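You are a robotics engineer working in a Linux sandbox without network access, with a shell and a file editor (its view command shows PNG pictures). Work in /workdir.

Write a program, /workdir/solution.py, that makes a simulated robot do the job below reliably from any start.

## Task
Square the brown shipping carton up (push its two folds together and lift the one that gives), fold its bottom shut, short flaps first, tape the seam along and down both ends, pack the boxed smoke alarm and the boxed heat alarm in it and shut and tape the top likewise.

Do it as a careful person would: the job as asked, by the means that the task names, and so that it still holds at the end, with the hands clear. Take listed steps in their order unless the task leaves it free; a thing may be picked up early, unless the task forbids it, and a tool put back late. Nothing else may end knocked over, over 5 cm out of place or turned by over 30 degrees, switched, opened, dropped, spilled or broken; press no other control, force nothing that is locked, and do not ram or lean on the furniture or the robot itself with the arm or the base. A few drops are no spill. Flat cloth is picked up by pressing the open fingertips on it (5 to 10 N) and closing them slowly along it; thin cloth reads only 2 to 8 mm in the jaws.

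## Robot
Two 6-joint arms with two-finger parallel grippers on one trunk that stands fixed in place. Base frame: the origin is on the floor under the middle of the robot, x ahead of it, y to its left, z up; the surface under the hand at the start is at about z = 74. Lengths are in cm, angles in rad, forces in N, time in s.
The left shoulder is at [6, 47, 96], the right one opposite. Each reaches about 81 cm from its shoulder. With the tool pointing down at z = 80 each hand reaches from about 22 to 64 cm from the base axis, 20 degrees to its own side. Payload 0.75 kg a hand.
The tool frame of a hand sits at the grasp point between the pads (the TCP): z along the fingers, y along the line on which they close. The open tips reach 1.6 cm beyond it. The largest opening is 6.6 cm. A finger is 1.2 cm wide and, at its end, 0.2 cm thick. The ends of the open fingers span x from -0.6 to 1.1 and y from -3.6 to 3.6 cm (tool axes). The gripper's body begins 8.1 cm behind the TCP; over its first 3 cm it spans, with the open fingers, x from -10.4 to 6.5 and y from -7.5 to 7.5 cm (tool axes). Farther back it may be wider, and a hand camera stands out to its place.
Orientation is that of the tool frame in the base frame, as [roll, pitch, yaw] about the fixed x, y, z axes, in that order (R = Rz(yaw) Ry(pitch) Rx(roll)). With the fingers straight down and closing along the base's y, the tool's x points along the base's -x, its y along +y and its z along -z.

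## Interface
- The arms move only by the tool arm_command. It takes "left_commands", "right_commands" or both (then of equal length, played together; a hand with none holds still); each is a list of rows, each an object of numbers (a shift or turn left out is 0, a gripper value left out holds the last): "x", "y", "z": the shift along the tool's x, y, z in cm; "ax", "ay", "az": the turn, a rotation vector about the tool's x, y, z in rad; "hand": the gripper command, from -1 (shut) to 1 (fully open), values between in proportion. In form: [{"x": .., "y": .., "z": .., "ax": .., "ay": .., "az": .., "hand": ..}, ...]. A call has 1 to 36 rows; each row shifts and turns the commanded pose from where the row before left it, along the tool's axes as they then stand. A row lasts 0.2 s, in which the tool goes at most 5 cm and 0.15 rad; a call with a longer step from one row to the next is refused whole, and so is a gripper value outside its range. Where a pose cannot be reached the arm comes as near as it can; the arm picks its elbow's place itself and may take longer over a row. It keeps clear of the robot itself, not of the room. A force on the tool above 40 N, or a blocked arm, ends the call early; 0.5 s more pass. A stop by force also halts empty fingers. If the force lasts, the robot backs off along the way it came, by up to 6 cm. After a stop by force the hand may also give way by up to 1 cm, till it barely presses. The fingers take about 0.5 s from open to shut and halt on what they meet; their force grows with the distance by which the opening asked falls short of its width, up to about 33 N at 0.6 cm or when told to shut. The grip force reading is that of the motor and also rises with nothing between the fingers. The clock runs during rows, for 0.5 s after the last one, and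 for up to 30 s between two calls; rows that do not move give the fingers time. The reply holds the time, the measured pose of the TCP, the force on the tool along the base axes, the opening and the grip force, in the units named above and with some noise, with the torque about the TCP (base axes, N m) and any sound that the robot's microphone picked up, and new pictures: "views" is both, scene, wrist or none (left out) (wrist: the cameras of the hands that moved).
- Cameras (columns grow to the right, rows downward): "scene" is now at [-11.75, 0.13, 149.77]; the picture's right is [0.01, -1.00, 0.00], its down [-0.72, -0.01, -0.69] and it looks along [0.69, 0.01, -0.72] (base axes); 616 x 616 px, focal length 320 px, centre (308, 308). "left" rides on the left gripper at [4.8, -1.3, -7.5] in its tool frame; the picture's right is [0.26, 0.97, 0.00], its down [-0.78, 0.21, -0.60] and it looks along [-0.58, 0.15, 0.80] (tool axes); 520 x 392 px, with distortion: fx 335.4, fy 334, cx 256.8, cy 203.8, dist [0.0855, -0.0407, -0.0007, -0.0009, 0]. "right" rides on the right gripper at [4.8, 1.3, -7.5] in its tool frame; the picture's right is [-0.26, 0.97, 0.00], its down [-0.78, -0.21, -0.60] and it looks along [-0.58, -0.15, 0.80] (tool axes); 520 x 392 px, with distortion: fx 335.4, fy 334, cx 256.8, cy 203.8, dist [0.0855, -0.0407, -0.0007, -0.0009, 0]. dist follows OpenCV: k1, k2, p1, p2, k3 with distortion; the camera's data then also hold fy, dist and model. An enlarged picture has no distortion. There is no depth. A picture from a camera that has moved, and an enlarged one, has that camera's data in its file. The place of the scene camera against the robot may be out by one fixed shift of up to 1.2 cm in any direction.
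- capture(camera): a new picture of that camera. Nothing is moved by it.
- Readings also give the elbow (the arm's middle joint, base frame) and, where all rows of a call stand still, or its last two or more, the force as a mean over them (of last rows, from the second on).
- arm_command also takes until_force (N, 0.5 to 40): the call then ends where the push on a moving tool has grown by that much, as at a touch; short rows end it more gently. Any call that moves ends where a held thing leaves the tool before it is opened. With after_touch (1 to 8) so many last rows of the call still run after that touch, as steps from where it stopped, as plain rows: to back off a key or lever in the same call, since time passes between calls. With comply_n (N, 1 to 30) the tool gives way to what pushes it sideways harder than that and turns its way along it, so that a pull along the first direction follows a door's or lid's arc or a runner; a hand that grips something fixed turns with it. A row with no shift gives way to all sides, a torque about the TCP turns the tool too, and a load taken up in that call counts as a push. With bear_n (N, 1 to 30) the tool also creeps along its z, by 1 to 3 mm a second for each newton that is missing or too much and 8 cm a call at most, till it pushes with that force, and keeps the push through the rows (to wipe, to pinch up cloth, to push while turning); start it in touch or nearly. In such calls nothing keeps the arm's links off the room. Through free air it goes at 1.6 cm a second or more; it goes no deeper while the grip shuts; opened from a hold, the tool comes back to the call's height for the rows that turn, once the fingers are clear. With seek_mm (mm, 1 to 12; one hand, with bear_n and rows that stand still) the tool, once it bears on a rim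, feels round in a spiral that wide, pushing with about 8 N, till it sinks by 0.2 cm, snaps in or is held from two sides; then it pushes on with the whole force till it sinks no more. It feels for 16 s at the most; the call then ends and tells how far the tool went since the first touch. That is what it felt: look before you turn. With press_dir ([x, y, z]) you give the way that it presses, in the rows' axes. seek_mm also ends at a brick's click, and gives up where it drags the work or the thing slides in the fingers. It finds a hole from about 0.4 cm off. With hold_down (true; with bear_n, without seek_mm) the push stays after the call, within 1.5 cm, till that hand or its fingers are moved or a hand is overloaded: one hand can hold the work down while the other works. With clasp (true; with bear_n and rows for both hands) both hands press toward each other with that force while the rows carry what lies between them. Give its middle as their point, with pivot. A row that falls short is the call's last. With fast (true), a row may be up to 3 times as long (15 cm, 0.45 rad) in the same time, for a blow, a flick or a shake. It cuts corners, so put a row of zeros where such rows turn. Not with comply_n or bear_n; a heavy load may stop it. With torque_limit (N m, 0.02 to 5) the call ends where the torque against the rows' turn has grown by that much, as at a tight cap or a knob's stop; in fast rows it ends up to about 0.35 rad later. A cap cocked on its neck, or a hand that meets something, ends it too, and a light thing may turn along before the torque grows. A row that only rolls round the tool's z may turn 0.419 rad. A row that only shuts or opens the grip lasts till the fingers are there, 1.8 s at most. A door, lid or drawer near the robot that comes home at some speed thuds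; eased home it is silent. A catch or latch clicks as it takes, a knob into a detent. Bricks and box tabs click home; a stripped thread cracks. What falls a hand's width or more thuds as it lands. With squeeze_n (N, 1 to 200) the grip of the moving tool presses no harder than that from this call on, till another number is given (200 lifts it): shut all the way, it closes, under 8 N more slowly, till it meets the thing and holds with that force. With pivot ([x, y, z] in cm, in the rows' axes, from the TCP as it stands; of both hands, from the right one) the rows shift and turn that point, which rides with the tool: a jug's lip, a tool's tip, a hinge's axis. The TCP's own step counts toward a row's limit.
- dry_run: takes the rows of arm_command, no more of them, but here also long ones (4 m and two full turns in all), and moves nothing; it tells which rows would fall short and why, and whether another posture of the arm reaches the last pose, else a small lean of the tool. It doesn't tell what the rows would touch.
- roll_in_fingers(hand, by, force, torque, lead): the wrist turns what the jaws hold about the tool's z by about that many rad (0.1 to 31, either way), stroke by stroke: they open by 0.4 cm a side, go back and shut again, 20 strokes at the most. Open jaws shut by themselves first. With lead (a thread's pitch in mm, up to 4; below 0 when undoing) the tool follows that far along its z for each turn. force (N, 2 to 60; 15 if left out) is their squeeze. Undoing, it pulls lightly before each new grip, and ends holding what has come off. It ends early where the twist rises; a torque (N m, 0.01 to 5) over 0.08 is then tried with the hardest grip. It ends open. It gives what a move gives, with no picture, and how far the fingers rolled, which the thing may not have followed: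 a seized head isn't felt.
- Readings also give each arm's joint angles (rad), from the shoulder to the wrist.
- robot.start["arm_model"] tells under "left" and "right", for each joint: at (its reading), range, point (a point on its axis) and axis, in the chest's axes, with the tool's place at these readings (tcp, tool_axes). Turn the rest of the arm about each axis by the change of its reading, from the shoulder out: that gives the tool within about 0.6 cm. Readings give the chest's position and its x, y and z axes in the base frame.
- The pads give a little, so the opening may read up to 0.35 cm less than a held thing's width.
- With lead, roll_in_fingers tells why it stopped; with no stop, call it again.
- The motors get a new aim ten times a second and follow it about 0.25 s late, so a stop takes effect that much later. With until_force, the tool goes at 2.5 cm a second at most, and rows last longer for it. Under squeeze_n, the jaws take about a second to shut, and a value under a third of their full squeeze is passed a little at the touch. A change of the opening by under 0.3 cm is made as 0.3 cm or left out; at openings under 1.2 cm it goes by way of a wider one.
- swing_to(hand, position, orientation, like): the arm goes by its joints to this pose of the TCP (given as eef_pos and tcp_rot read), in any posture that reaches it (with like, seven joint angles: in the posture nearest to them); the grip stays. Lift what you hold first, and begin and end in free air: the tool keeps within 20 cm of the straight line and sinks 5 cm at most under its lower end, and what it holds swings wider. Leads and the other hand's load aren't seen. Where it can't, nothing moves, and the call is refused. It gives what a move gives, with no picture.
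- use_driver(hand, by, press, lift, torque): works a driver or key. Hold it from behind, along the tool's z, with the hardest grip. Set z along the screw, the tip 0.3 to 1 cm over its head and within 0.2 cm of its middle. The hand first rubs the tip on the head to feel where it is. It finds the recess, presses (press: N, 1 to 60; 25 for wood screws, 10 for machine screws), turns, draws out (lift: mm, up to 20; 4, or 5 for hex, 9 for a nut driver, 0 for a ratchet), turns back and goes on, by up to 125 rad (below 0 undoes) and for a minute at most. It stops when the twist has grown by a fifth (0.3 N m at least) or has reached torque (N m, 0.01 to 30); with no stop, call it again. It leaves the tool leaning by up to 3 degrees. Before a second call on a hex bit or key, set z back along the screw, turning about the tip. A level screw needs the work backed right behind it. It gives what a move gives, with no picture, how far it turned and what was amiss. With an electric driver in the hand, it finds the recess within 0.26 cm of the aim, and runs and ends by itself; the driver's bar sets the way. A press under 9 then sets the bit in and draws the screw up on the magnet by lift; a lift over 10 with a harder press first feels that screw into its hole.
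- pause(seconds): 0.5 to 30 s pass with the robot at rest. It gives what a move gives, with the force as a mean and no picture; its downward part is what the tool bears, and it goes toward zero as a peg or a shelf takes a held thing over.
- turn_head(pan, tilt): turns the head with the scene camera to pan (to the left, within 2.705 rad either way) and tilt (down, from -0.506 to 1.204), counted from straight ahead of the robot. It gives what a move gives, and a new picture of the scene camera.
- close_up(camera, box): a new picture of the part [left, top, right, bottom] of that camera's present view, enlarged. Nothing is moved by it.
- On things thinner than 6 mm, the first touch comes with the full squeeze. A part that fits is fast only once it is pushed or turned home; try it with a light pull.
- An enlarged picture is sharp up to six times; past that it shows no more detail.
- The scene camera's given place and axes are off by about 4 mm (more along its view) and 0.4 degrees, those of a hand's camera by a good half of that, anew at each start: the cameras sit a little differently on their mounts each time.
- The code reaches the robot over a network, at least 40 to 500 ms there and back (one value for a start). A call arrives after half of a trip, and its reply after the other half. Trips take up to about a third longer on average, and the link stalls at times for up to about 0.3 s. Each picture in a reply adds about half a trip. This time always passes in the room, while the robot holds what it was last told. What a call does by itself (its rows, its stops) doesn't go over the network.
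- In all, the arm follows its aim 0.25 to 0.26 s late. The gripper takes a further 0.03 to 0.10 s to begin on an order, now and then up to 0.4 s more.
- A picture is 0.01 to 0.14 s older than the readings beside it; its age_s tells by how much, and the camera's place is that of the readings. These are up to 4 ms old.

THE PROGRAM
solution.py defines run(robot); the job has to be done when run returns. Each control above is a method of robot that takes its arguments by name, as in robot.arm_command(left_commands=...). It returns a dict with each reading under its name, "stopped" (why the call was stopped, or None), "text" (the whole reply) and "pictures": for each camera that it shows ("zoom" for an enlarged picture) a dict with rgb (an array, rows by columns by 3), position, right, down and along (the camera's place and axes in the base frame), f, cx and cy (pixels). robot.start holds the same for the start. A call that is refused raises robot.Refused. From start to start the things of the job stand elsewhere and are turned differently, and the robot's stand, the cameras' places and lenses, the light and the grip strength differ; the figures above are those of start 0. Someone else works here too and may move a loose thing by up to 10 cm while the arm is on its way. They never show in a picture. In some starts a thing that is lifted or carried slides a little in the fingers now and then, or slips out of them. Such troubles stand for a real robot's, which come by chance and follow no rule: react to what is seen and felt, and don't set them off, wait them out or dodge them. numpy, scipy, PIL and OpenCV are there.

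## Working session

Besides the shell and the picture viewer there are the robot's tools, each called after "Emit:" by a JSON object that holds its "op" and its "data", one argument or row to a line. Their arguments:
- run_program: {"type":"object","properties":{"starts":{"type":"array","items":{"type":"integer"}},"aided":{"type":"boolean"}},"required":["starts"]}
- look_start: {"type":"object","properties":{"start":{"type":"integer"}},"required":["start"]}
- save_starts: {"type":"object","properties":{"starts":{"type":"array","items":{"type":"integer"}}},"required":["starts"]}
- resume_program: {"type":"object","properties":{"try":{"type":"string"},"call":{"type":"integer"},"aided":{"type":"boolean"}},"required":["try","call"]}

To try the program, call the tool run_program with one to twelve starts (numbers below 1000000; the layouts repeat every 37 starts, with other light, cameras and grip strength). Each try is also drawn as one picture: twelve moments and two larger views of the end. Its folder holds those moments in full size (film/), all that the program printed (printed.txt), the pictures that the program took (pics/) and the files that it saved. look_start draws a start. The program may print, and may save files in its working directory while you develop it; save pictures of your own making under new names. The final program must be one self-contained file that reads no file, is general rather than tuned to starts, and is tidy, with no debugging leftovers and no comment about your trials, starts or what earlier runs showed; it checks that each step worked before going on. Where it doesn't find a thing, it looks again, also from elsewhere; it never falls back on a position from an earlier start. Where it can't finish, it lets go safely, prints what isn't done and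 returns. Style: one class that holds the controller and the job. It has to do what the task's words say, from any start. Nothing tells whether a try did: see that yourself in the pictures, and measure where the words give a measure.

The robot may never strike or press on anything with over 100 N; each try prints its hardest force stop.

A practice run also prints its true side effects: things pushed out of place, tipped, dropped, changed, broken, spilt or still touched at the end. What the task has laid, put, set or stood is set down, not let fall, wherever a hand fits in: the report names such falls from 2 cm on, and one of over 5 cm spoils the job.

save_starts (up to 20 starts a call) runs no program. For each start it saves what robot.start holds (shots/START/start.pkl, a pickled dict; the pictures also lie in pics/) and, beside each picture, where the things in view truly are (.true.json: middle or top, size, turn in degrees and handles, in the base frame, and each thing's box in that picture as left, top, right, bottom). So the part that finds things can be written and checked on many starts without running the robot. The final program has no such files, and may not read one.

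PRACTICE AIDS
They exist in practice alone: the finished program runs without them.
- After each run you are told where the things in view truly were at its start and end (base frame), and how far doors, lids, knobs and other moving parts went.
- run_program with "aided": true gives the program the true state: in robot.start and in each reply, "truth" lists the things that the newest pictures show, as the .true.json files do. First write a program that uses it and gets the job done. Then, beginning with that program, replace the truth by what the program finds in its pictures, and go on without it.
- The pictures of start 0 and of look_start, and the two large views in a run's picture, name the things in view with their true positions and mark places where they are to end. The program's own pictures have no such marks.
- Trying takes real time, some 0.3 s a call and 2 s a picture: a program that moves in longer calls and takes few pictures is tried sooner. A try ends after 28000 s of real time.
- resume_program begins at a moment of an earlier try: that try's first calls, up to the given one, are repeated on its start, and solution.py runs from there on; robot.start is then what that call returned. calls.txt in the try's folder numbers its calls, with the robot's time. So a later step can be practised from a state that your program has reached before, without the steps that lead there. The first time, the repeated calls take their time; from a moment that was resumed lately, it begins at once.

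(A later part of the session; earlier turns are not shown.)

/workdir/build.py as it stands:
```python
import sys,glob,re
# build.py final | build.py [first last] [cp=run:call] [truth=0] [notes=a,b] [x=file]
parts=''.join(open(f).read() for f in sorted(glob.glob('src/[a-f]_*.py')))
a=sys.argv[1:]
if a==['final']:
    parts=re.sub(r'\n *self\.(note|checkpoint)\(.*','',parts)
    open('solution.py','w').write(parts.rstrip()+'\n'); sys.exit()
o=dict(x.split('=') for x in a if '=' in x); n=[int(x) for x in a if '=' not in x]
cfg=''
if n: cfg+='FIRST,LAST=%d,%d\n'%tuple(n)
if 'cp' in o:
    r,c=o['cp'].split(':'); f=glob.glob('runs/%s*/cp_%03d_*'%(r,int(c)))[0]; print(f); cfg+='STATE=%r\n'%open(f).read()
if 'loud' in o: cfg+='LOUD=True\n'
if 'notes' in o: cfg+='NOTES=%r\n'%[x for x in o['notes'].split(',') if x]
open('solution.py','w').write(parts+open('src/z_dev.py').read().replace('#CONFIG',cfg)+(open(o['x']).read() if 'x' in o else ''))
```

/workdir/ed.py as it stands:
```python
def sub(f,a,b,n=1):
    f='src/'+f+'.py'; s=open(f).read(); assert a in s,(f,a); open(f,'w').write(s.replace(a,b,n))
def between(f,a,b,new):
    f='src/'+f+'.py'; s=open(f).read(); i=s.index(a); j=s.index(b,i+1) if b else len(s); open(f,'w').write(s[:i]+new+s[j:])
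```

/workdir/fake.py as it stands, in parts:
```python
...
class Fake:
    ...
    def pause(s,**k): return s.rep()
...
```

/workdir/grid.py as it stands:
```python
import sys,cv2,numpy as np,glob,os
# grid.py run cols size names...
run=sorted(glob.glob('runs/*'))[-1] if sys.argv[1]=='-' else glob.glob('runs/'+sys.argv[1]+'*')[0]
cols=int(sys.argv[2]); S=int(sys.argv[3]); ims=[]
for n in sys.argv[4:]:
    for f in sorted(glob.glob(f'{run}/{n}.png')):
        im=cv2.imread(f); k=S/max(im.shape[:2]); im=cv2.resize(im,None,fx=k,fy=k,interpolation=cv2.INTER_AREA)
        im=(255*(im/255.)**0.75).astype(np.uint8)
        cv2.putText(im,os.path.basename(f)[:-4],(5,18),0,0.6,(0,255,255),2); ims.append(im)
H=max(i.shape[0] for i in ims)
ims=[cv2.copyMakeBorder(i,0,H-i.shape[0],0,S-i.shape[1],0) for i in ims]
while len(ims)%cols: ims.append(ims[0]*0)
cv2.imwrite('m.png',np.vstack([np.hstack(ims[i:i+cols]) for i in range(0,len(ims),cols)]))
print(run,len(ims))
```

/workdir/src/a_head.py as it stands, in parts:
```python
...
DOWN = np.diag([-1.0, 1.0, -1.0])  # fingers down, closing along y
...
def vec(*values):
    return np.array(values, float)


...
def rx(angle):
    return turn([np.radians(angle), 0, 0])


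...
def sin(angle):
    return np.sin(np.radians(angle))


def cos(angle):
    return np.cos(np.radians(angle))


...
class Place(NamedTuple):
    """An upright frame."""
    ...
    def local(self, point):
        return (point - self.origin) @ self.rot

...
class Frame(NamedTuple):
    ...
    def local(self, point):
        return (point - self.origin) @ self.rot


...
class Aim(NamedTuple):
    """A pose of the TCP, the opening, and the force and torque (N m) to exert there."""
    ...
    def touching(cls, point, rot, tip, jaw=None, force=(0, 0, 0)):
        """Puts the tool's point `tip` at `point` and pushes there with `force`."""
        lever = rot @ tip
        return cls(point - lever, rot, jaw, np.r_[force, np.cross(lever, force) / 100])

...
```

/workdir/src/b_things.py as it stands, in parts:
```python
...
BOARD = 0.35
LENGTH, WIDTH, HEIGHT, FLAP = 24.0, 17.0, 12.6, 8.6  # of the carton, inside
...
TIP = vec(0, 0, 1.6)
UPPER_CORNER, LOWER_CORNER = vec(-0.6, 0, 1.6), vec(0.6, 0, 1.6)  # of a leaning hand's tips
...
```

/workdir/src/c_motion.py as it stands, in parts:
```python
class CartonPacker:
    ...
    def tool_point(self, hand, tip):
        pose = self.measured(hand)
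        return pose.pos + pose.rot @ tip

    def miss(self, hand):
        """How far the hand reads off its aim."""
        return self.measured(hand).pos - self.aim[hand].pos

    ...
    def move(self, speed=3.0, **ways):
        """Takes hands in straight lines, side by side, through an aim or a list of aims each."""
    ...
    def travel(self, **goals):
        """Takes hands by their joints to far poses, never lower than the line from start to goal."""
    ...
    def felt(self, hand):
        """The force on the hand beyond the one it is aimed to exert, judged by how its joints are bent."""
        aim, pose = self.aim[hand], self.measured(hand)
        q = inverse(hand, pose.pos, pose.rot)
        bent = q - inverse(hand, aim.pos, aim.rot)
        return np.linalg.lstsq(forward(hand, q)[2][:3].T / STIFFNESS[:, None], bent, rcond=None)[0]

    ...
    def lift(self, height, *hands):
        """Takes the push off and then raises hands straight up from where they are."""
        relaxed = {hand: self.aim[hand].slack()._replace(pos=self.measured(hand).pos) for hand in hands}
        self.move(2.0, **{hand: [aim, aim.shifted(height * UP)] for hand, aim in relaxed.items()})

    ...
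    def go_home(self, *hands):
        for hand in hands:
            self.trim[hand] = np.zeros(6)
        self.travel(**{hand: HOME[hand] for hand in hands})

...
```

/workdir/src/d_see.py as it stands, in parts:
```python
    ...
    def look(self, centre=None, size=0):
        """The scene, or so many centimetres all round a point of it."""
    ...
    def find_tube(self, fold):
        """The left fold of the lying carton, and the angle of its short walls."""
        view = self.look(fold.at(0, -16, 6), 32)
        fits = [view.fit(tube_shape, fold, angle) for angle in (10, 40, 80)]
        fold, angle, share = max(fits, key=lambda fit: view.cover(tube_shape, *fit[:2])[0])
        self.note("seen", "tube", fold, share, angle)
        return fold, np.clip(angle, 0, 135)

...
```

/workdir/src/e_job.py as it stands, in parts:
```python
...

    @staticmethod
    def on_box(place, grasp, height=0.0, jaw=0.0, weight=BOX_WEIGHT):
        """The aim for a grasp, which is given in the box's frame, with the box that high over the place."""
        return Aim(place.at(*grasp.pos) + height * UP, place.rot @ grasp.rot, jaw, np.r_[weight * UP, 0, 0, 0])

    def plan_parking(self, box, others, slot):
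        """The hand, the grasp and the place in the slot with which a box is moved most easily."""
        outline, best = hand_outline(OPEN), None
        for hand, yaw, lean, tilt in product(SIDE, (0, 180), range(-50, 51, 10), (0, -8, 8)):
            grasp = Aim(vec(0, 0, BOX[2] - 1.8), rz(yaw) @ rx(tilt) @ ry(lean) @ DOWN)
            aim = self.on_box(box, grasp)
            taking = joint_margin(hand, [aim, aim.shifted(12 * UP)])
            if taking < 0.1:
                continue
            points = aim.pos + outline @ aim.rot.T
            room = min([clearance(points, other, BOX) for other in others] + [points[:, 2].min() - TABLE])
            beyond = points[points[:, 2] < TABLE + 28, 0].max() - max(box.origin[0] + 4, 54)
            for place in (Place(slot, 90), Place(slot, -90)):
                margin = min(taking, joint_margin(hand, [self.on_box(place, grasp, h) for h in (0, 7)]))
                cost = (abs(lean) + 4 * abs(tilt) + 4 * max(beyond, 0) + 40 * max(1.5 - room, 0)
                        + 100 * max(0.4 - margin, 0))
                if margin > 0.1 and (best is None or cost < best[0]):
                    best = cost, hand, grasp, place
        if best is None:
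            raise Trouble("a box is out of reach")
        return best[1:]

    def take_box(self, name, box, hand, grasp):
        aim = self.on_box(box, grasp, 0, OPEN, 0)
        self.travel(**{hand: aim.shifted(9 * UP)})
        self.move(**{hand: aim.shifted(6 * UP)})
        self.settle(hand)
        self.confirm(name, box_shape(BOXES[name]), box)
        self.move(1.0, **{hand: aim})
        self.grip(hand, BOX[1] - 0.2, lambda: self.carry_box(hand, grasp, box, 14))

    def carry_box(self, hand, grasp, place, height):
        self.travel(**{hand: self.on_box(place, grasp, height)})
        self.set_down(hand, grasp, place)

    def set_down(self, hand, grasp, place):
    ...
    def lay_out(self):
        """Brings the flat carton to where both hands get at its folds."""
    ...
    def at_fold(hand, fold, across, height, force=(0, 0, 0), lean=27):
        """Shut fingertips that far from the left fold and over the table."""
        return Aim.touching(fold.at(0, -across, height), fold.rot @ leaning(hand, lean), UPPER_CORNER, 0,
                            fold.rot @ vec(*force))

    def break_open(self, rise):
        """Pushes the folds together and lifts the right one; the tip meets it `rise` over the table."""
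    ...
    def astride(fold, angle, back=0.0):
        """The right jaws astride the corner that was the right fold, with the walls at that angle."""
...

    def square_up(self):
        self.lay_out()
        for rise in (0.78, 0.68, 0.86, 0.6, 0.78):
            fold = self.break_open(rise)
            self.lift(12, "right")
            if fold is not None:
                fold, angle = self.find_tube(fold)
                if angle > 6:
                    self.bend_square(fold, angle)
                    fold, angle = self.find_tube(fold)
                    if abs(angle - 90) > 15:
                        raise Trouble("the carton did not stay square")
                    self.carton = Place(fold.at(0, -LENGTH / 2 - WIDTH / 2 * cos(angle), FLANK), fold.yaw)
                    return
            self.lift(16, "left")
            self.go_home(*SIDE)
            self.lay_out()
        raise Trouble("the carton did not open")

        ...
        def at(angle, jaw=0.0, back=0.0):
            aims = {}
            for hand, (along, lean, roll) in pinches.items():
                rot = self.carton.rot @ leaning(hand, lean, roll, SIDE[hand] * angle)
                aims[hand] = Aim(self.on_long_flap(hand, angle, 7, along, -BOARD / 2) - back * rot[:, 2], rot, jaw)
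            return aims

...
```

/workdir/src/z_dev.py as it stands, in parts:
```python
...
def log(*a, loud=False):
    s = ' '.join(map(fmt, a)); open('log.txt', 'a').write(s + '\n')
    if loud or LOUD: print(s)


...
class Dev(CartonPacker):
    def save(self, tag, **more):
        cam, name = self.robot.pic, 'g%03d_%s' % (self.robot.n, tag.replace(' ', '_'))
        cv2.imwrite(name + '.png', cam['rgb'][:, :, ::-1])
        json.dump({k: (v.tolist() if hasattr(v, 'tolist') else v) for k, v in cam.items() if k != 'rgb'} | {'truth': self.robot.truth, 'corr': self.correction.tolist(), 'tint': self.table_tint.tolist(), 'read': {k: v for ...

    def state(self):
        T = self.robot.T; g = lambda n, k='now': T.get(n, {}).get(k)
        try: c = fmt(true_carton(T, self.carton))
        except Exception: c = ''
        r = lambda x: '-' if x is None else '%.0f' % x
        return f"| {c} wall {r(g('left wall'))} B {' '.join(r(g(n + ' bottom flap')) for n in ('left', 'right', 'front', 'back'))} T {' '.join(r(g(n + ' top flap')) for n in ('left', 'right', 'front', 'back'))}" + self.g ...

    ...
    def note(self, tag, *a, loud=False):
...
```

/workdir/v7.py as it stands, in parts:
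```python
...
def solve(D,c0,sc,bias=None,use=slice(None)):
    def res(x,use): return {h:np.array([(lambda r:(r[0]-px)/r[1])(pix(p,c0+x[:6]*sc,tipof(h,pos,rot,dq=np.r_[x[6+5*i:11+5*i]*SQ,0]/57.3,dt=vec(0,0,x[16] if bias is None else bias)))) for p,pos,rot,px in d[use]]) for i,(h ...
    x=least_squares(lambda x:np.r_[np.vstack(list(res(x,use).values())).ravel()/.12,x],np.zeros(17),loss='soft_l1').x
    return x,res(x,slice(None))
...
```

View /workdir/m.png

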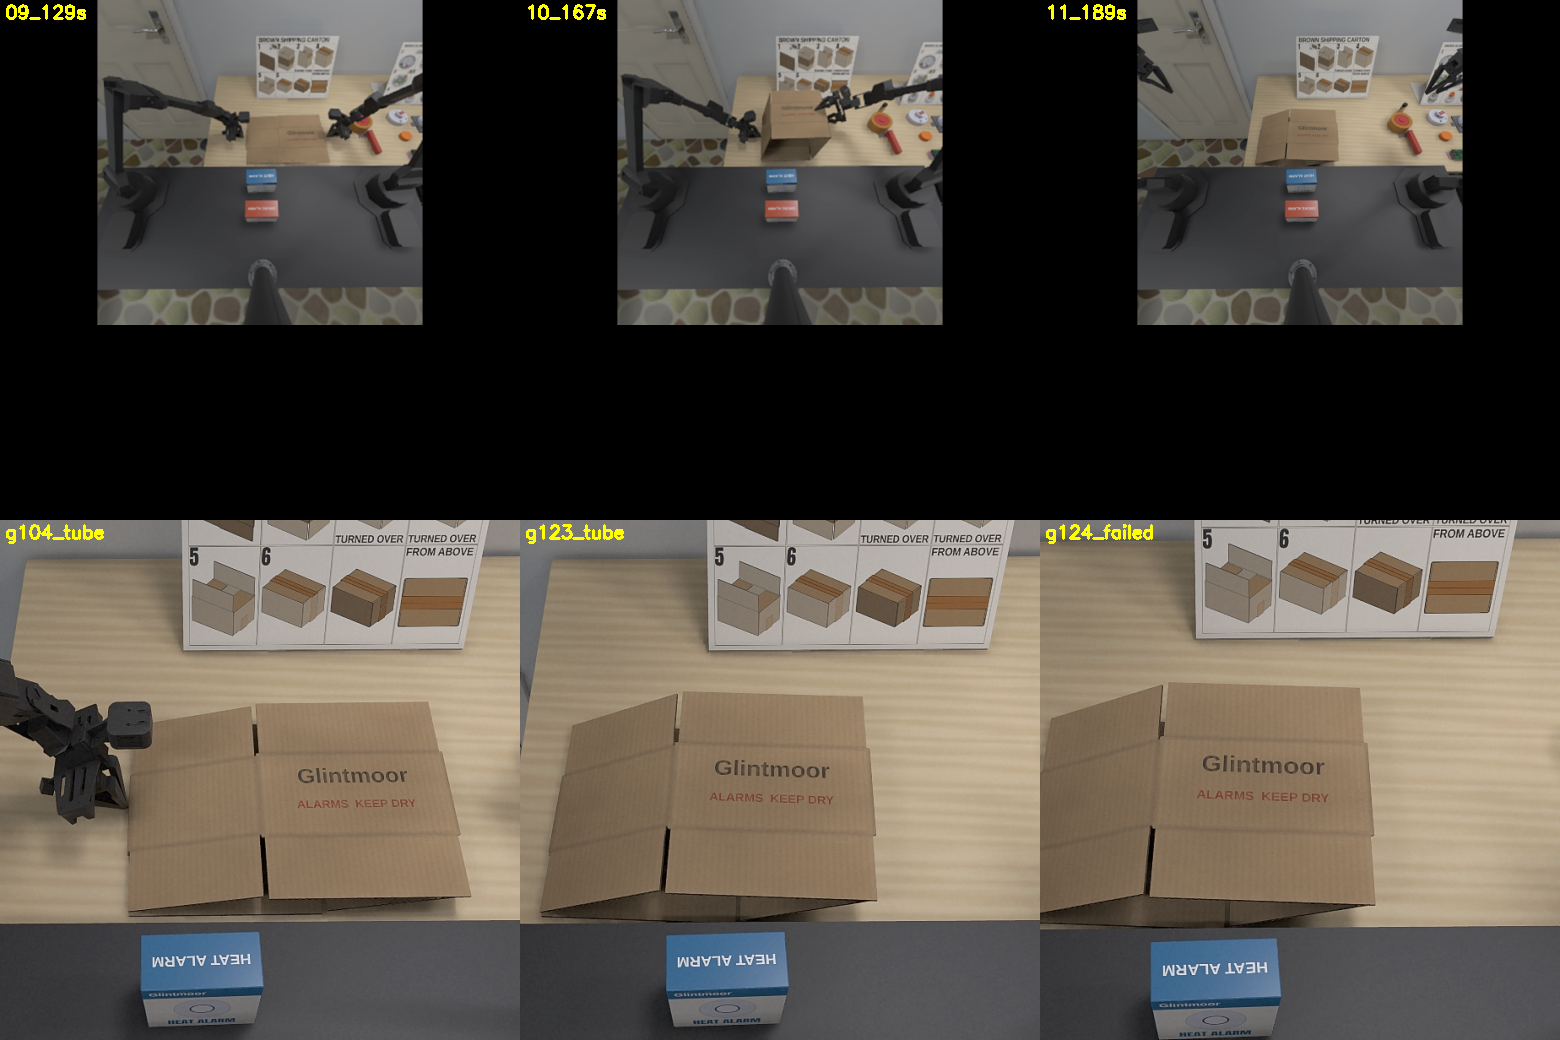

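```bash
cd /workdir; cat > x7.py <<'EOF'


def custom(job):
    self = job
    self.lay_out()
    fold = self.break_open(0.78); self.lift(12, "right")
    fold, angle = self.find_tube(fold)
    def show(tag):
        self.look(vec(38, -5, 82), 30); self.save(tag); T = self.robot.T
        w = T.get('left wall', {}); b = T.get('back wall', {})
        log(self.robot.n, tag, 'L', fold.local(self.tool_point('left', UPPER_CORNER)), 'Rmiss', self.miss('right'), 'felt', self.felt('left').round(1), self.felt('right').round(1), 'wall', w.get('now'), fold.local(np.array(w.get('centre', [0,0,0]))), fold.local(np.array(b.get('centre', [0,0,0]))), loud=True)
    show('start')
    self.travel(right=self.astride(fold, angle, 9))
    self.move(1.0, right=self.astride(fold, angle))
    self.move(1.5, right=[self.astride(fold, a) for a in np.linspace(angle, 60, 8)[1:]])
    show('60')
    self.move(left=self.at_fold("left", fold, 0, 0.9, (0, 0, -5), 46))
    show('left')
    for a in range(68, 101, 4):
        self.move(1.0, right=self.astride(fold, a)); show(str(a))
EOF
python3 build.py cp=092_start0:64 x=x7.py notes=x
```

```text
runs/092_start0/cp_064_2_squaring_the_carton_up.b64
```

Emit:
{"op": "resume_program", "data": {
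  "try": "092_start0",
  "call": 64,
  "aided": true
}}

```text
start 0: the program ran to its end; ended at 169 s after 65 calls; force stops 0; side effects: shipper is still touched; shipper right is still touched; shipper left is still touched; sh smoke is still touched; sh heat is still touched; picture: runs/093_start0/film.png
truly, at the start (base frame, cm): boxed smoke alarm middle [31.4, 16.4, 79.2], turned 143.0 degrees; brown shipping carton inside top [33.3, -10.5, 82.8], turned -90.0 degrees; boxed heat alarm middle [49.1, 19.3, 79.2], turned 123.0 degrees; brown shipping carton left bottom flap middle [28.8, -7.0, 74.9], turned to 0.0 degrees (shut 90.0, open 0.0); brown shipping carton front bottom flap middle [28.4, -10.5, 74.2], turned to 0.0 degrees (shut 90.0, open 0.0); brown shipping carton left wall middle [39.0, -7.0, 74.9], turned to 2.0 degrees (shut 90.0, open 0.0); brown shipping carton back bottom flap middle [28.4, -27.5, 75.2], turned to 0.0 degrees (shut 90.0, open 0.0); brown shipping carton back wall middle [39.0, -27.5, 75.2], turned to 178.0 degrees (shut 90.0, open 0.0); brown shipping carton left top flap middle [49.2, -7.0, 74.9], turned to 0.0 degrees (shut 90.0, open 0.0); brown shipping carton front top flap middle [49.6, -10.5, 74.2], turned to 0.0 degrees (shut 90.0, open 0.0); brown shipping carton back top flap middle [49.6, -27.5, 75.2], turned to 0.0 degrees (shut 90.0, open 0.0)
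truly, at the end (base frame, cm): brown shipping carton middle [40.6, -0.9, 77.5], turned -83.0 degrees; boxed smoke alarm middle [-1.9, 0.1, 88.5], turned 90.0 degrees; brown shipping carton inside top [34.3, 0.3, 85.7], turned -83.0 degrees; boxed heat alarm middle [9.2, 0.1, 88.5], turned 92.0 degrees; brown shipping carton back wall middle [41.7, -12.1, 90.5], turned to 145.6 degrees (shut 90.0, open 0.0); brown shipping carton left wall middle [39.6, 5.2, 81.3], turned to 34.4 degrees (shut 90.0, open 0.0); brown shipping carton right bottom flap middle [32.5, -19.6, 86.3], turned to 0.1 degrees (shut 90.0, open 0.0); brown shipping carton back top flap middle [52.2, -10.6, 90.9], turned to 0.0 degrees (shut 90.0, open 0.0); brown shipping carton left top flap middle [49.7, 6.7, 81.8], turned to -1.2 degrees (shut 90.0, open 0.0); brown shipping carton back bottom flap middle [31.1, -13.6, 90.1], turned to 0.0 degrees (shut 90.0, open 0.0); brown shipping carton left bottom flap middle [29.4, 3.8, 80.9], turned to 0.0 degrees (shut 90.0, open 0.0); brown shipping carton front bottom flap middle [30.1, -2.3, 77.1], turned to 0.2 degrees (shut 90.0, open 0.0); carton leaflet middle [76.9, -19.0, 87.3], turned -90.0 degrees; red tape gun middle [42.4, -53.8, 76.9], turned 5.0 degrees
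truly, parts that move: brown shipping carton left bottom flap turns from 90 (shut) to 0 (open) degrees: 0 at the start, 0 to 0 on the way, 0 at the end; brown shipping carton front bottom flap turns from 90 (shut) to 0 (open) degrees: 0 at the start, 0 to 0.2 on the way, 0.2 at the end; brown shipping carton left wall turns from 90 (shut) to 0 (open) degrees: 2 at the start, 2 to 55.2 on the way, 34.4 at the end; brown shipping carton back bottom flap turns from 90 (shut) to 0 (open) degrees: 0 at the start, 0 to 0 on the way, 0 at the end; brown shipping carton back wall turns from 90 (shut) to 0 (open) degrees: 178 at the start, 124.8 to 178 on the way, 145.6 at the end; brown shipping carton left top flap turns from 90 (shut) to 0 (open) degrees: 0 at the start, -1.8 to 0 on the way, -1.2 at the end; brown shipping carton front top flap turns from 90 (shut) to 0 (open) degrees: 0 at the start, 0 to 4.7 on the way, 0.9 at the end; brown shipping carton back top flap turns from 90 (shut) to 0 (open) degrees: 0 at the start, 0 to 0 on the way, 0 at the end
105 start L [ 0.25 -0.19  0.59] Rmiss [-0.19  0.12 -0.03] felt [-2.4  5.8  3.4] [-0.9  0.2  1.7] wall 11.80 [-0.53 -8.51  2.3 ] [ -0.63 -28.91   4.  ]
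109 60 L [ 0.27 -0.16  0.59] Rmiss [ 0.6  -1.16 -0.03] felt [-1.6  5.   3. ] [ -4.3 -10.4   4.5] wall 47.10 [-0.12 -5.41  7.2 ] [ -0.03 -22.81  14.8 ]
111 left L [0.27 0.24 0.99] Rmiss [ 0.61 -0.99  0.09] felt [0.1 1.8 2.4] [-2.7 -8.6  5.4] wall 46.40 [ 0.08 -5.11  7.5 ] [  0.07 -22.61  15.  ]
113 68 L [0.32 0.32 1.  ] Rmiss [ 1.02 -1.24  0.04] felt [-0.5  3.1  3.6] [-0.2 -8.4  2.8] wall 51.60 [ 0.28 -4.31  8.1 ] [  0.47 -21.11  16.1 ]
115 72 L [0.42 0.43 0.99] Rmiss [ 1.13 -1.51  0.05] felt [-2.2  5.8  5.1] [ -2.8 -12.    4.8] wall 50.70 [ 0.38 -4.11  8.1 ] [  0.67 -20.91  16.4 ]
117 76 L [0.53 0.66 0.99] Rmiss [ 1.41 -1.84  0.14] felt [-3.1  8.   6.8] [ -6.4 -16.9   5.9] wall 43.50 [ 0.48 -4.31  7.8 ] [  0.87 -21.41  16.6 ]
119 80 L [0.56 0.69 0.99] Rmiss [ 1.65 -2.06  0.1 ] felt [-2.7  7.6  6.6] [ -3.9 -16.3   6. ] wall 41.40 [ 0.58 -4.31  7.8 ] [  1.07 -21.41  16.8 ]
121 84 L [0.66 0.79 0.99] Rmiss [ 2.14 -2.32  0.02] felt [-3.9  9.6  7.6] [  1.2 -13.7   2.9] wall 42.20 [ 0.78 -4.11  7.8 ] [  1.57 -21.11  17.  ]
123 88 L [0.8  0.98 1.  ] Rmiss [ 2.57 -2.79  0.13] felt [-3.8 10.6  8.6] [  0.3 -16.9   4.4] wall 41.40 [ 0.98 -4.01  7.8 ] [  1.97 -20.91  17.1 ]
125 92 L [0.85 1.06 0.99] Rmiss [ 3.27 -3.48  0.11] felt [-5.3 12.6  9.4] [  1.2 -19.9   4.5] wall 41.10 [ 1.18 -3.91  7.8 ] [  2.67 -20.81  17.1 ]
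127 96 L [0.92 1.12 0.99] Rmiss [ 4.01 -4.17  0.11] felt [-5.2 12.8  9.5] [  3.9 -21.    3.7] wall 40.90 [ 1.48 -3.81  7.8 ] [  3.37 -20.81  17.  ]
  TEXT 128 stopped in row 1 (right hand): the arm was blocked (hand on something outside); the commanded pose is now the measured one
FAILED Trouble('stopped in row 1 (right hand): the arm was blocked (hand on something outside); the commanded pose is now the measured one') ['custom:1502', 'move:531', 'play:497', 'after_stop:508']
129 failed  |  wall 34 B 0 0 0 0 T -1 - 1 0
```

```bash
cd /workdir; python3 grid.py 093_start0 3 520 'g109*' 'g113*' 'g115*' 'g117*' 'g123*' 'g127*'
```

```text
runs/093_start0 6
```

View /workdir/m.png

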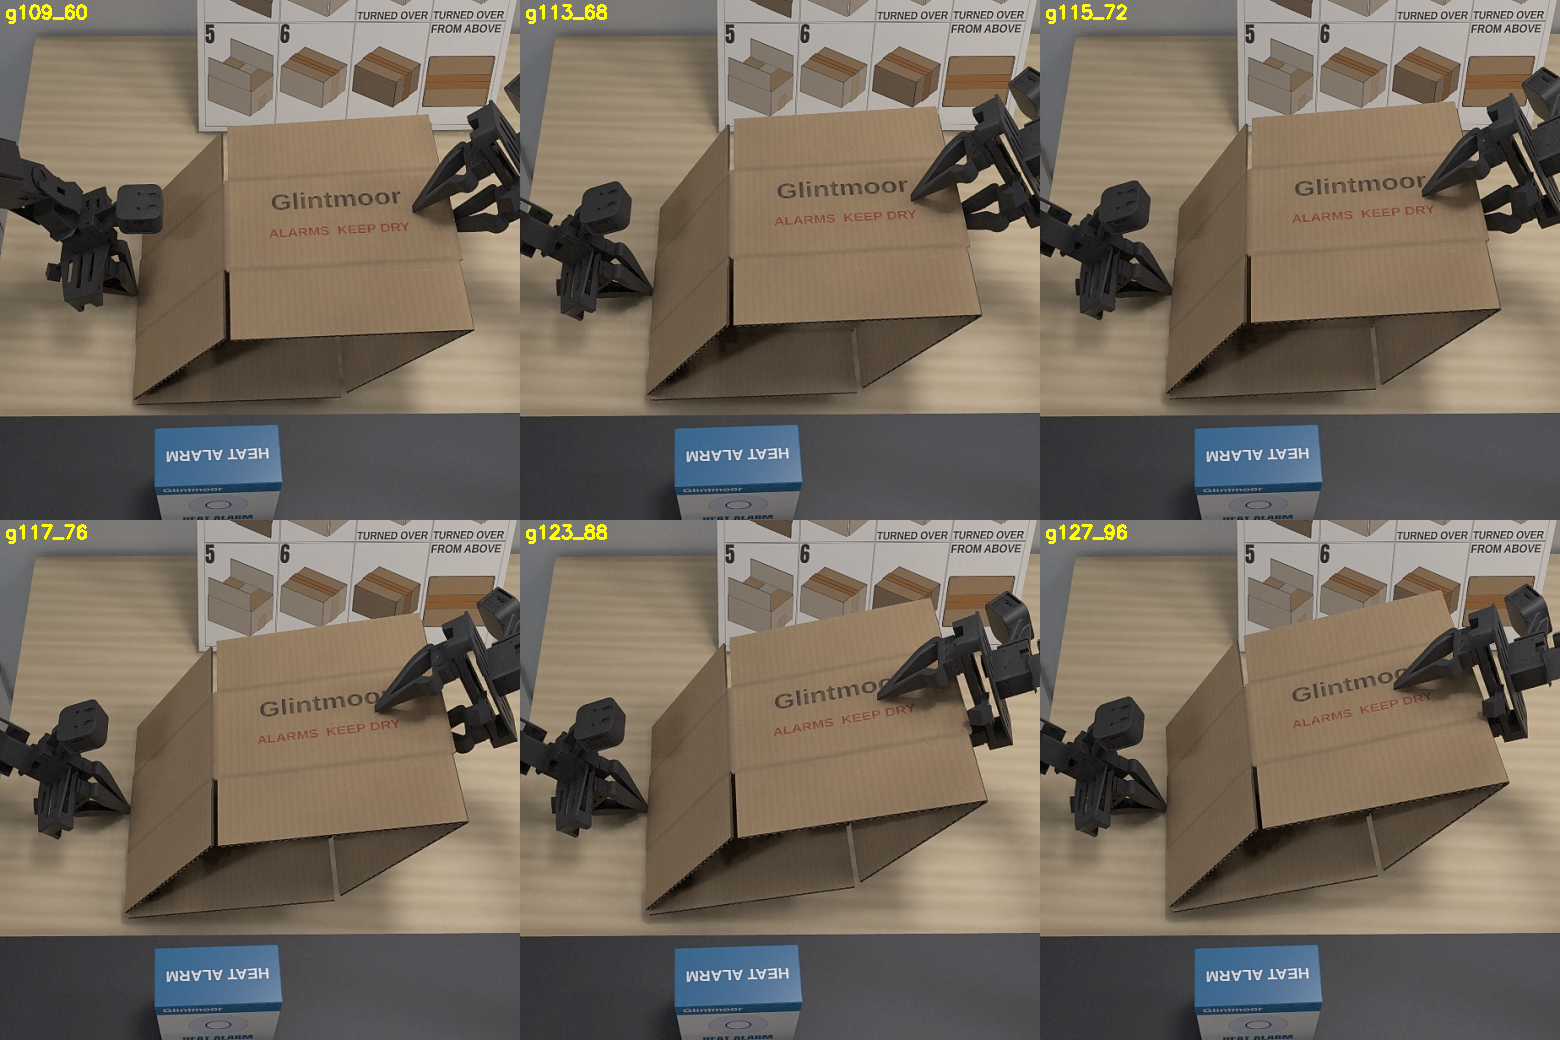

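```bash
cd /workdir; cat > /tmp/e.py <<'EOF'
import sys; sys.path.insert(0,'/workdir')
from ed import *
between('src/e_job.py','    @staticmethod\n    def astride','    def square_up','''    @staticmethod
    def astride(fold, angle, jaw=2.6, back=0.0, push=0.0, press=0.0):
        """The right jaws astride the corner that was the right fold, with the walls at that angle."""
        lean = min(45, 90 - angle / 2)
        outward = vec(sin(angle), -cos(angle))
        along, closing = vec(-sin(lean), -cos(lean)), vec(-cos(lean), sin(lean))
        corner = vec(LENGTH, BOARD) + WIDTH * vec(cos(angle), sin(angle))
        face = corner + BOARD * outward
        if lean < 90 - angle:
            normal, offset = closing, closing @ face + jaw / 2
        else:
            normal, offset = outward, outward @ (face + closing * jaw / 2)
        tips = np.linalg.solve([vec(0, 1), normal], [corner[1] + BOARD - closing[1] * jaw / 2, offset])
        across, height = tips - back * along
        return Aim.touching(fold.at(0, -across, height), fold.rot @ rx(lean) @ DOWN, TIP, jaw,
                            fold.rot @ vec(0, push, -press))

    def bend_square(self, fold, angle):
        """Swings the walls well past upright, so that they spring back to it.

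        Up to upright the left hand keeps the carton from sliding, then the right one by pressing on it.
        """
        def swung(angles):
            return [self.astride(fold, a, push=np.interp(a, [angle, angle + 15, 50, 90], [0, 7, 7, 4])) for a in angles]

        self.travel(right=self.astride(fold, angle, back=9))
        self.move(1.0, right=self.astride(fold, angle))
        self.move(1.5, right=swung(np.linspace(angle, 60, 8)[1:]))
        self.note("bend 60", self.miss("right"), fold.local(self.tool_point("left", UPPER_CORNER)))
        self.move(left=self.at_fold("left", fold, 0, 0.9, (0, 0, -5), 49))
        self.move(1.0, right=swung(range(65, 86, 5)))
        self.note("bend 85", self.miss("right"), fold.local(self.tool_point("left", UPPER_CORNER)))
        fold = Place(fold.at(0, fold.local(self.tool_point("left", UPPER_CORNER))[1], 0), fold.yaw)
        self.move(0.7, right=[self.astride(fold, 90, push=4)] + [self.astride(fold, 92, jaw, push=4) for jaw in (3.4, 4.2, 5)])
        self.note("bend open", self.miss("right"), fold.local(self.tool_point("left", UPPER_CORNER)))
        self.move(right=self.astride(fold, 92, 5, push=4, press=14))
        self.note("bend pressed", self.miss("right"), fold.local(self.tool_point("left", UPPER_CORNER)))
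        self.move(left=[self.at_fold("left", fold, *point, lean=49) for point in ((-0.3, 1), (-4, 3), (-9, 25))])
        self.go_home("left")
        self.note("bend alone", self.miss("right"))
        self.move(1.5, right=[self.astride(fold, a, 5, press=np.interp(a, [95, 120], [14, 4])) for a in range(97, 138, 5)])
        self.note("bent", self.miss("right"))
        self.reply = self.robot.pause(seconds=3)
        self.move(1.5, right=[self.astride(fold, a, 5, press=2) for a in range(132, 86, -5)])
        self.lift(8, "right")
        self.go_home("right")

''')
sub('src/z_dev.py',"""        return f"| {c} wall {r(g('left wall'))} B""","""        if 'back wall' in T and 'left wall' in T and (g('left bottom flap') or 0) < 5: c += ' %s %s' % (np.array(g('left wall', 'centre')), np.array(g('back wall', 'centre')))
        return f"| {c} wall {r(g('left wall'))} B""")
EOF
python3 /tmp/e.py; python3 build.py 2 2 cp=092_start0:64 notes=ben loud=1
```

```text
runs/092_start0/cp_064_2_squaring_the_carton_up.b64Traceback (most recent call last):
  File "/tmp/e.py", line 3, in <module>
    between('src/e_job.py','    @staticmethod\n    def astride','    def square_up','''    @staticmethod
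    ~~~~~~~^^^^^^^^^^^^^^^^^^^^^^^^^^^^^^^^^^^^^^^^^^^^^^^^^^^^^^^^^^^^^^^^^^^^^^^^^^^^^^^^^^^^^^^^^^^^^
        def astride(fold, angle, jaw=2.6, back=0.0, push=0.0, press=0.0):
        ^^^^^^^^^^^^^^^^^^^^^^^^^^^^^^^^^^^^^^^^^^^^^^^^^^^^^^^^^^^^^^^^^
    ...<44 lines>...
    
    
    ''')
    ^^^^
  File "/workdir/ed.py", line 4, in between
    f='src/'+f+'.py'; s=open(f).read(); i=s.index(a); j=s.index(b,i+1) if b else len(s); open(f,'w').write(s[:i]+new+s[j:])
                        ~~~~^^^
FileNotFoundError: [Errno 2] No such file or directory: 'src/src/e_job.py.py'
```

Emit:
{"op": "resume_program", "data": {
  "try": "092_start0",
  "call": 64,
  "aided": true
}}

```text
start 0: the program ran to its end; ended at 182 s after 58 calls; force stops 0; side effects: sh smoke is still touched; sh heat is still touched; picture: runs/094_start0/film.png
truly, at the start (base frame, cm): boxed smoke alarm middle [31.4, 16.4, 79.2], turned 143.0 degrees; brown shipping carton inside top [33.3, -10.5, 82.8], turned -90.0 degrees; boxed heat alarm middle [49.1, 19.3, 79.2], turned 123.0 degrees; brown shipping carton left bottom flap middle [28.8, -7.0, 74.9], turned to 0.0 degrees (shut 90.0, open 0.0); brown shipping carton front bottom flap middle [28.4, -10.5, 74.2], turned to 0.0 degrees (shut 90.0, open 0.0); brown shipping carton left wall middle [39.0, -7.0, 74.9], turned to 2.0 degrees (shut 90.0, open 0.0); brown shipping carton back bottom flap middle [28.4, -27.5, 75.2], turned to 0.0 degrees (shut 90.0, open 0.0); brown shipping carton back wall middle [39.0, -27.5, 75.2], turned to 178.0 degrees (shut 90.0, open 0.0); brown shipping carton left top flap middle [49.2, -7.0, 74.9], turned to 0.0 degrees (shut 90.0, open 0.0); brown shipping carton front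 top flap middle [49.6, -10.5, 74.2], turned to 0.0 degrees (shut 90.0, open 0.0); brown shipping carton back top flap middle [49.6, -27.5, 75.2], turned to 0.0 degrees (shut 90.0, open 0.0)
truly, at the end (base frame, cm): brown shipping carton middle [37.6, 9.2, 74.2], turned -92.0 degrees; boxed smoke alarm middle [-1.9, 0.1, 88.5], turned 90.0 degrees; brown shipping carton inside top [31.9, 9.4, 82.8], turned -92.0 degrees; boxed heat alarm middle [9.2, 0.1, 88.5], turned 92.0 degrees; red tape gun middle [42.4, -53.8, 76.9], turned 5.0 degrees; brown shipping carton left bottom flap middle [27.5, 14.1, 78.3], turned to 0.4 degrees (shut 90.0, open 0.0); brown shipping carton left wall middle [37.8, 13.7, 78.4], turned to 26.8 degrees (shut 90.0, open 0.0)
truly, parts that move: brown shipping carton left bottom flap turns from 90 (shut) to 0 (open) degrees: 0 at the start, 0 to 0.4 on the way, 0.4 at the end; brown shipping carton front bottom flap turns from 90 (shut) to 0 (open) degrees: 0 at the start, 0 to 1 on the way, 1 at the end; brown shipping carton left wall turns from 90 (shut) to 0 (open) degrees: 2 at the start, 2 to 77.6 on the way, 26.8 at the end; brown shipping carton back bottom flap turns from 90 (shut) to 0 (open) degrees: 0 at the start, 0 to 0.2 on the way, 0.2 at the end; brown shipping carton back wall turns from 90 (shut) to 0 (open) degrees: 178 at the start, 102.5 to 178 on the way, 153.2 at the end; brown shipping carton left top flap turns from 90 (shut) to 0 (open) degrees: 0 at the start, 0 to 0.4 on the way, 0.4 at the end; brown shipping carton front top flap turns from 90 (shut) to 0 (open) degrees: 0 at the start, 0 to 3.6 on the way, 0.9 at the end; brown shipping carton back top flap turns from 90 (shut) to 0 (open) degrees: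 0 at the start, 0 to 0.6 on the way, 0.6 at the end
== 64 t=92 2 squaring the carton up
66 seen tape gun (42.6 -53.3 74.0|6) 0.92  ERR 0.20 0.50 1.0
68 seen flat carton (39.3 -18.7 74.0|0) 0.93  ERR 0.32 0.34 0.0
71 still (39.3 -18.7 74.0|0) (39.3 -18.6 74.0|-0) 760.97 761.27 0.72  
82 seen flat carton (38.4 -12.3 74.0|1) 0.93  ERR 0.26 0.40 0.1
84 seen flat carton (38.2 -12.3 74.0|2) 0.93  ERR 0.09 0.38 0.8
88 still (38.2 -12.3 74.0|2) (38.4 -12.3 74.0|1) 983.21 984.34 0.92  
95 q approach -0.04  
97 q pushed [0.13 0.52 0.6 ] 0.08 [0.12 0.69 0.59] [  0.02 -39.49   1.01]  
98 lifted [0.26 0.8  0.59] [ -0.03 -39.13   3.46]  
99 swung [  0.57 -32.93  14.45]  
102 seen tube (38.0 9.2 74.0|2) 0.92 9.44  ERR 0.25 0.24 0.6 |  wall 12 B 0 0 0 0 T 0 - 0 0
110 upright [-0.    0.14 -0.2 ]  
  TEXT 111 stopped in row 3 (right hand): the held thing left the tool; the commanded pose is now the measured one
  HEARD 114 heard: thud
114 alone thud 
116 bent  |  wall 27 B 0 0 1 0 T 0 - 1 1
121 seen tube (47.8 1.8 74.0|-87) 0.90 71.32  ERR 9.77 -19.41 -84.6 |  wall 27 B 0 - - - T - - - -
FAILED Trouble('the carton did not stay square') ['square_up:1004']
122 failed  |  wall 27 B 0 - - - T - - - -
```

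```bash
cd /workdir; sed -i "s#'src/e_job.py'#'e_job'#; s#'src/z_dev.py'#'z_dev'#" /tmp/e.py; cat ed.py; python3 /tmp/e.py && python3 build.py 2 2 cp=092_start0:64 notes=ben
```

```text
def sub(f,a,b,n=1):
    f='src/'+f+'.py'; s=open(f).read(); assert a in s,(f,a); open(f,'w').write(s.replace(a,b,n))
def between(f,a,b,new):
    f='src/'+f+'.py'; s=open(f).read(); i=s.index(a); j=s.index(b,i+1) if b else len(s); open(f,'w').write(s[:i]+new+s[j:])
runs/092_start0/cp_064_2_squaring_the_carton_up.b64
```

Emit:
{"op": "resume_program", "data": {
  "try": "092_start0",
  "call": 64,
  "aided": true
}}

```text
start 0: the program ran to its end; ended at 182 s after 61 calls; force stops 0; side effects: sh smoke is still touched; sh heat is still touched; picture: runs/095_start0/film.png
truly, at the start (base frame, cm): boxed smoke alarm middle [31.4, 16.4, 79.2], turned 143.0 degrees; brown shipping carton inside top [33.3, -10.5, 82.8], turned -90.0 degrees; boxed heat alarm middle [49.1, 19.3, 79.2], turned 123.0 degrees; brown shipping carton left bottom flap middle [28.8, -7.0, 74.9], turned to 0.0 degrees (shut 90.0, open 0.0); brown shipping carton front bottom flap middle [28.4, -10.5, 74.2], turned to 0.0 degrees (shut 90.0, open 0.0); brown shipping carton left wall middle [39.0, -7.0, 74.9], turned to 2.0 degrees (shut 90.0, open 0.0); brown shipping carton back bottom flap middle [28.4, -27.5, 75.2], turned to 0.0 degrees (shut 90.0, open 0.0); brown shipping carton back wall middle [39.0, -27.5, 75.2], turned to 178.0 degrees (shut 90.0, open 0.0); brown shipping carton left top flap middle [49.2, -7.0, 74.9], turned to 0.0 degrees (shut 90.0, open 0.0); brown shipping carton front top flap middle [49.6, -10.5, 74.2], turned to 0.0 degrees (shut 90.0, open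 0.0); brown shipping carton back top flap middle [49.6, -27.5, 75.2], turned to 0.0 degrees (shut 90.0, open 0.0)
truly, at the end (base frame, cm): brown shipping carton middle [38.0, -2.4, 74.2], turned -92.0 degrees; boxed smoke alarm middle [-1.9, 0.1, 88.5], turned 90.0 degrees; brown shipping carton inside top [32.3, -2.3, 82.8], turned -92.0 degrees; boxed heat alarm middle [9.2, 0.1, 88.5], turned 92.0 degrees; brown shipping carton right bottom flap middle [27.3, -14.9, 82.8], turned to 0.1 degrees (shut 90.0, open 0.0); brown shipping carton right wall middle [37.6, -15.2, 82.8], turned to 86.0 degrees (shut 90.0, open 0.0); red tape gun middle [42.4, -53.8, 76.9], turned 5.0 degrees; brown shipping carton back bottom flap middle [27.3, -3.3, 91.5], turned to 0.0 degrees (shut 90.0, open 0.0); brown shipping carton left bottom flap middle [28.1, 9.5, 82.9], turned to 0.0 degrees (shut 90.0, open 0.0); brown shipping carton right top flap middle [47.8, -15.5, 82.8], turned to 0.1 degrees (shut 90.0, open 0.0); brown shipping carton back wall middle [37.9, -3.6, 91.5], turned to 94.0 degrees (shut 90.0, open 0.0); brown shipping carton left wall middle [38.4, 9.2, 82.9], turned to 86.0 degrees (shut 90.0, open 0.0)
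truly, parts that move: brown shipping carton left bottom flap turns from 90 (shut) to 0 (open) degrees: 0 at the start, 0 to 0 on the way, 0 at the end; brown shipping carton front bottom flap turns from 90 (shut) to 0 (open) degrees: 0 at the start, 0 to 0.3 on the way, 0.2 at the end; brown shipping carton left wall turns from 90 (shut) to 0 (open) degrees: 2 at the start, 2 to 134.7 on the way, 86 at the end; brown shipping carton back bottom flap turns from 90 (shut) to 0 (open) degrees: 0 at the start, 0 to 0 on the way, 0 at the end; brown shipping carton back wall turns from 90 (shut) to 0 (open) degrees: 178 at the start, 45.3 to 178 on the way, 94 at the end; brown shipping carton left top flap turns from 90 (shut) to 0 (open) degrees: 0 at the start, 0 to 0 on the way, 0 at the end; brown shipping carton front top flap turns from 90 (shut) to 0 (open) degrees: 0 at the start, 0 to 2.2 on the way, 1.1 at the end; brown shipping carton back top flap turns from 90 (shut) to 0 (open) degrees: 0 at the start, 0 to 0 on the way, 0 at the end
  TEXT 110 stopped in row 1 (right hand): the held thing left the tool; the commanded pose is now the measured one
125 end  | (38.0 -3.0 82.8|-2) [38.4  9.2 82.9] [37.9 -3.6 91.5] wall 86 B 0 0 - 0 T - 0 - -
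```

```bash
cd /workdir; sed -n '/swung/,$p' runs/095_start0/log.txt | cut -c1-220
```

```text
99 swung [  0.48 -33.04  14.41]  
102 seen tube (38.4 8.9 74.0|1) 0.93 8.84  ERR 0.44 0.26 0.4 |  [38.1  0.3 76.3] [ 38.4 -20.   78. ] wall 12 B 0 0 0 0 T 0 - 0 0
106 bend 60 [-0.09  0.17  0.18] [ 0.15 -0.21  0.59]  |  [38.3  4.5 82.1] [ 38.6 -12.   89.6] wall 59 B 0 0 0 0 T 0 0 1 0
109 bend 85 [-0.15  0.27  0.12] [0.15 0.16 1.05]  |  [38.3  8.3 83.6] [38.6 -4.7 91.9] wall 86 B 0 0 0 0 T 0 0 2 0
  TEXT 110 stopped in row 1 (right hand): the held thing left the tool; the commanded pose is now the measured one
112 bend open [0.08 0.65 0.8 ] [ 0.38 -0.04  1.08]  |  [38.   9.7 83.5] [37.7 -1.9 92.3] wall 94 B 0 0 0 0 T 0 0 1 0
114 bend pressed [-0.15  0.46 -0.05] [ 0.43 -0.03  1.07]  |  [38.3  9.6 83.6] [37.9 -2.1 91.9] wall 95 B 0 0 0 0 T 0 0 1 0
117 bend alone [-0.18  0.43 -0.15]  |  [38.2  9.5 82.8] [37.9 -2.2 91.5] wall 93 B 0 0 0 0 T 0 0 1 0
119 bent [0.38 0.21 0.48]  |  [38.6 15.4 80.3] [38.3  9.3 86.6] wall 134 B 0 0 0 0 T 0 0 1 0
124 seen tube (38.7 9.8 74.0|-2) 0.85 85.67  ERR 0.32 0.35 0.3 |  [38.4  9.2 82.9] [37.9 -3.6 91.5] wall 86 B 0 0 - 0 T - 0 - -
== 124 t=181 3 end
125 end  | (38.0 -3.0 82.8|-2) [38.4  9.2 82.9] [37.9 -3.6 91.5] wall 86 B 0 0 - 0 T - 0 - -
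```

```bash
cd /workdir
ls runs/092_start8/film runs/092_start8/cp*; python3 build.py 4 4 cp=092_start8:138 notes=wedge,pinched,let,long,folded
```

```text
runs/092_start8/cp_000_0_getting_ready.b64
runs/092_start8/cp_025_1_setting_the_boxes_aside.b64
runs/092_start8/cp_068_2_squaring_the_carton_up.b64
runs/092_start8/cp_126_3_standing_the_carton_bottom_up.b64
runs/092_start8/cp_138_4_folding_the_bottom_shut.b64
runs/092_start8/cp_180_5_taping_the_bottom.b64

runs/092_start8/film:
00_0s.png
01_21s.png
02_46s.png
03_72s.png
04_95s.png
05_101s.png
06_126s.png
07_162s.png
08_231s.png
09_287s.png
10_359s.png
11_389s.png
runs/092_start8/cp_138_4_folding_the_bottom_shut.b64
```

Emit:
{"op": "resume_program", "data": {
  "try": "092_start8",
  "call": 138,
  "aided": true
}}

```text
start 8: the program ran to its end; ended at 288 s after 37 calls; force stops 0; side effects: shipper is still touched; shipper back bottom is still touched; sh smoke is still touched; sh heat is still touched; picture: runs/096_start8/film.png
truly, at the start (base frame, cm): brown shipping carton middle [43.1, -10.9, 74.2], turned -87.0 degrees; boxed smoke alarm middle [37.8, 15.8, 79.2], turned 49.0 degrees; brown shipping carton inside top [37.4, -11.1, 82.8], turned -87.0 degrees; boxed heat alarm middle [59.3, 13.3, 79.2], turned 152.0 degrees; brown shipping carton left bottom flap middle [32.7, -7.9, 74.9], turned to 0.0 degrees (shut 90.0, open 0.0); brown shipping carton front bottom flap middle [32.5, -11.4, 74.2], turned to 0.0 degrees (shut 90.0, open 0.0); brown shipping carton left wall middle [42.9, -7.4, 74.9], turned to 2.0 degrees (shut 90.0, open 0.0); brown shipping carton back bottom flap middle [33.4, -28.4, 75.2], turned to 0.0 degrees (shut 90.0, open 0.0); brown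 shipping carton back wall middle [44.0, -27.8, 75.2], turned to 178.0 degrees (shut 90.0, open 0.0); brown shipping carton left top flap middle [53.2, -6.8, 74.9], turned to 0.0 degrees (shut 90.0, open 0.0); brown shipping carton front top flap middle [53.7, -10.3, 74.2], turned to 0.0 degrees (shut 90.0, open 0.0)
truly, at the end (base frame, cm): brown shipping carton middle [35.0, -4.7, 88.9], turned -97.0 degrees; boxed smoke alarm middle [-2.0, -0.5, 88.5], turned -89.0 degrees; brown shipping carton inside top [43.6, -5.7, 94.6], turned -97.0 degrees; boxed heat alarm middle [9.1, -0.4, 88.5], turned 90.0 degrees; brown shipping carton front bottom flap middle [36.7, -4.9, 99.2], turned to 22.9 degrees (shut 90.0, open 0.0); brown shipping carton left bottom flap middle [44.6, 2.2, 95.4], turned to 82.1 degrees (shut 90.0, open 0.0); brown shipping carton right bottom flap middle [42.6, -13.5, 95.2], turned to 85.1 degrees (shut 90.0, open 0.0); brown shipping carton back bottom flap middle [51.5, -6.5, 99.5], turned to 10.1 degrees (shut 90.0, open 0.0); brown shipping carton left wall middle [45.1, 6.5, 88.9], turned to 90.6 degrees (shut 90.0, open 0.0); brown shipping carton right wall middle [42.2, -17.7, 88.9], turned to 90.6 degrees (shut 90.0, open 0.0); brown shipping carton back wall middle [52.2, -6.6, 88.9], turned to 89.4 degrees (shut 90.0, open 0.0); brown shipping carton front top flap middle [34.9, -4.7, 78.3], turned to -0.9 degrees (shut 90.0, open 0.0); brown shipping carton left top flap middle [45.1, 6.5, 78.6], turned to 0.0 degrees (shut 90.0, open 0.0); brown shipping carton right top flap middle [42.1, -17.7, 78.6], turned to -0.0 degrees (shut 90.0, open 0.0); carton leaflet middle [71.0, -19.4, 87.3], turned -94.0 degrees
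truly, parts that move: brown shipping carton left bottom flap turns from 90 (shut) to 0 (open) degrees: 0 at the start, 0 to 101.5 on the way, 82.1 at the end; brown shipping carton front bottom flap turns from 90 (shut) to 0 (open) degrees: 0 at the start, -4.1 to 57.8 on the way, 22.9 at the end; brown shipping carton left wall turns from 90 (shut) to 0 (open) degrees: 2 at the start, 2 to 135 on the way, 90.6 at the end; brown shipping carton back bottom flap turns from 90 (shut) to 0 (open) degrees: 0 at the start, -10.8 to 10.7 on the way, 10.1 at the end; brown shipping carton back wall turns from 90 (shut) to 0 (open) degrees: 178 at the start, 45 to 178 on the way, 89.4 at the end; brown shipping carton left top flap turns from 90 (shut) to 0 (open) degrees: 0 at the start, 0 to 0 on the way, 0 at the end; brown shipping carton front top flap turns from 90 (shut) to 0 (open) degrees: 0 at the start, -3.7 to 2.2 on the way, -0.9 at the end; brown shipping carton back top flap turns from 90 (shut) to 0 (open) degrees: 0 at the start, -1.1 to 11.7 on the way, 1.3 at the end
FAILED Trouble('a long flap was missed') ['<lambda>:1339', 'fold_shut:1183', 'fold_long_flap:1168', 'crease:1144']
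175 failed  | (43.7 -5.6 88.9|-7) wall 91 B 82 85 23 10 T 0 -0 -1 1
```

```bash
cd /workdir; cut -c1-220 runs/096_start8/log.txt; python3 grid.py 096_start8 4 400 'g*'
```

```text
== 138 t=230 4 folding the bottom shut
140 seen carton (37.7 -4.9 94.8|0) 0.93  ERR 0.40 0.15 -0.7 | (37.4 -5.1 88.9|1) [37.1  7.1 88.9] [46.1 -5.1 88.9] wall 88 B 0 0 0 0 T - -0 - -
146 short  
147 released  
150 wedge [5.07 5.12 1.21]  | (37.9 -4.7 88.9|2) wall 88 B 84 90 0 2 T 0 -0 -0 4
155 pinched [0.25]  | (37.9 -4.8 88.9|2) wall 88 B 84 90 -4 2 T 0 -0 0 4
161 let go  | (38.0 -5.0 88.9|2) wall 89 B 85 90 24 3 T 0 -0 0 5
163 long [-3.54  4.12  3.18]  | (39.1 -5.3 88.8|2) wall 92 B 87 90 58 11 T 0 -0 -4 12
166 long shut [-2.5   4.84  0.46]  | (43.5 -5.8 88.9|-7) wall 91 B 83 85 24 -0 T 0 -0 -2 2
174 pinched [0.0]  | (43.7 -5.6 88.9|-7) wall 91 B 82 85 23 10 T 0 -0 -1 1
FAILED Trouble('a long flap was missed') ['<lambda>:1339', 'fold_shut:1183', 'fold_long_flap:1168', 'crease:1144']
175 failed  | (43.7 -5.6 88.9|-7) wall 91 B 82 85 23 10 T 0 -0 -1 1
runs/096_start8 8
```

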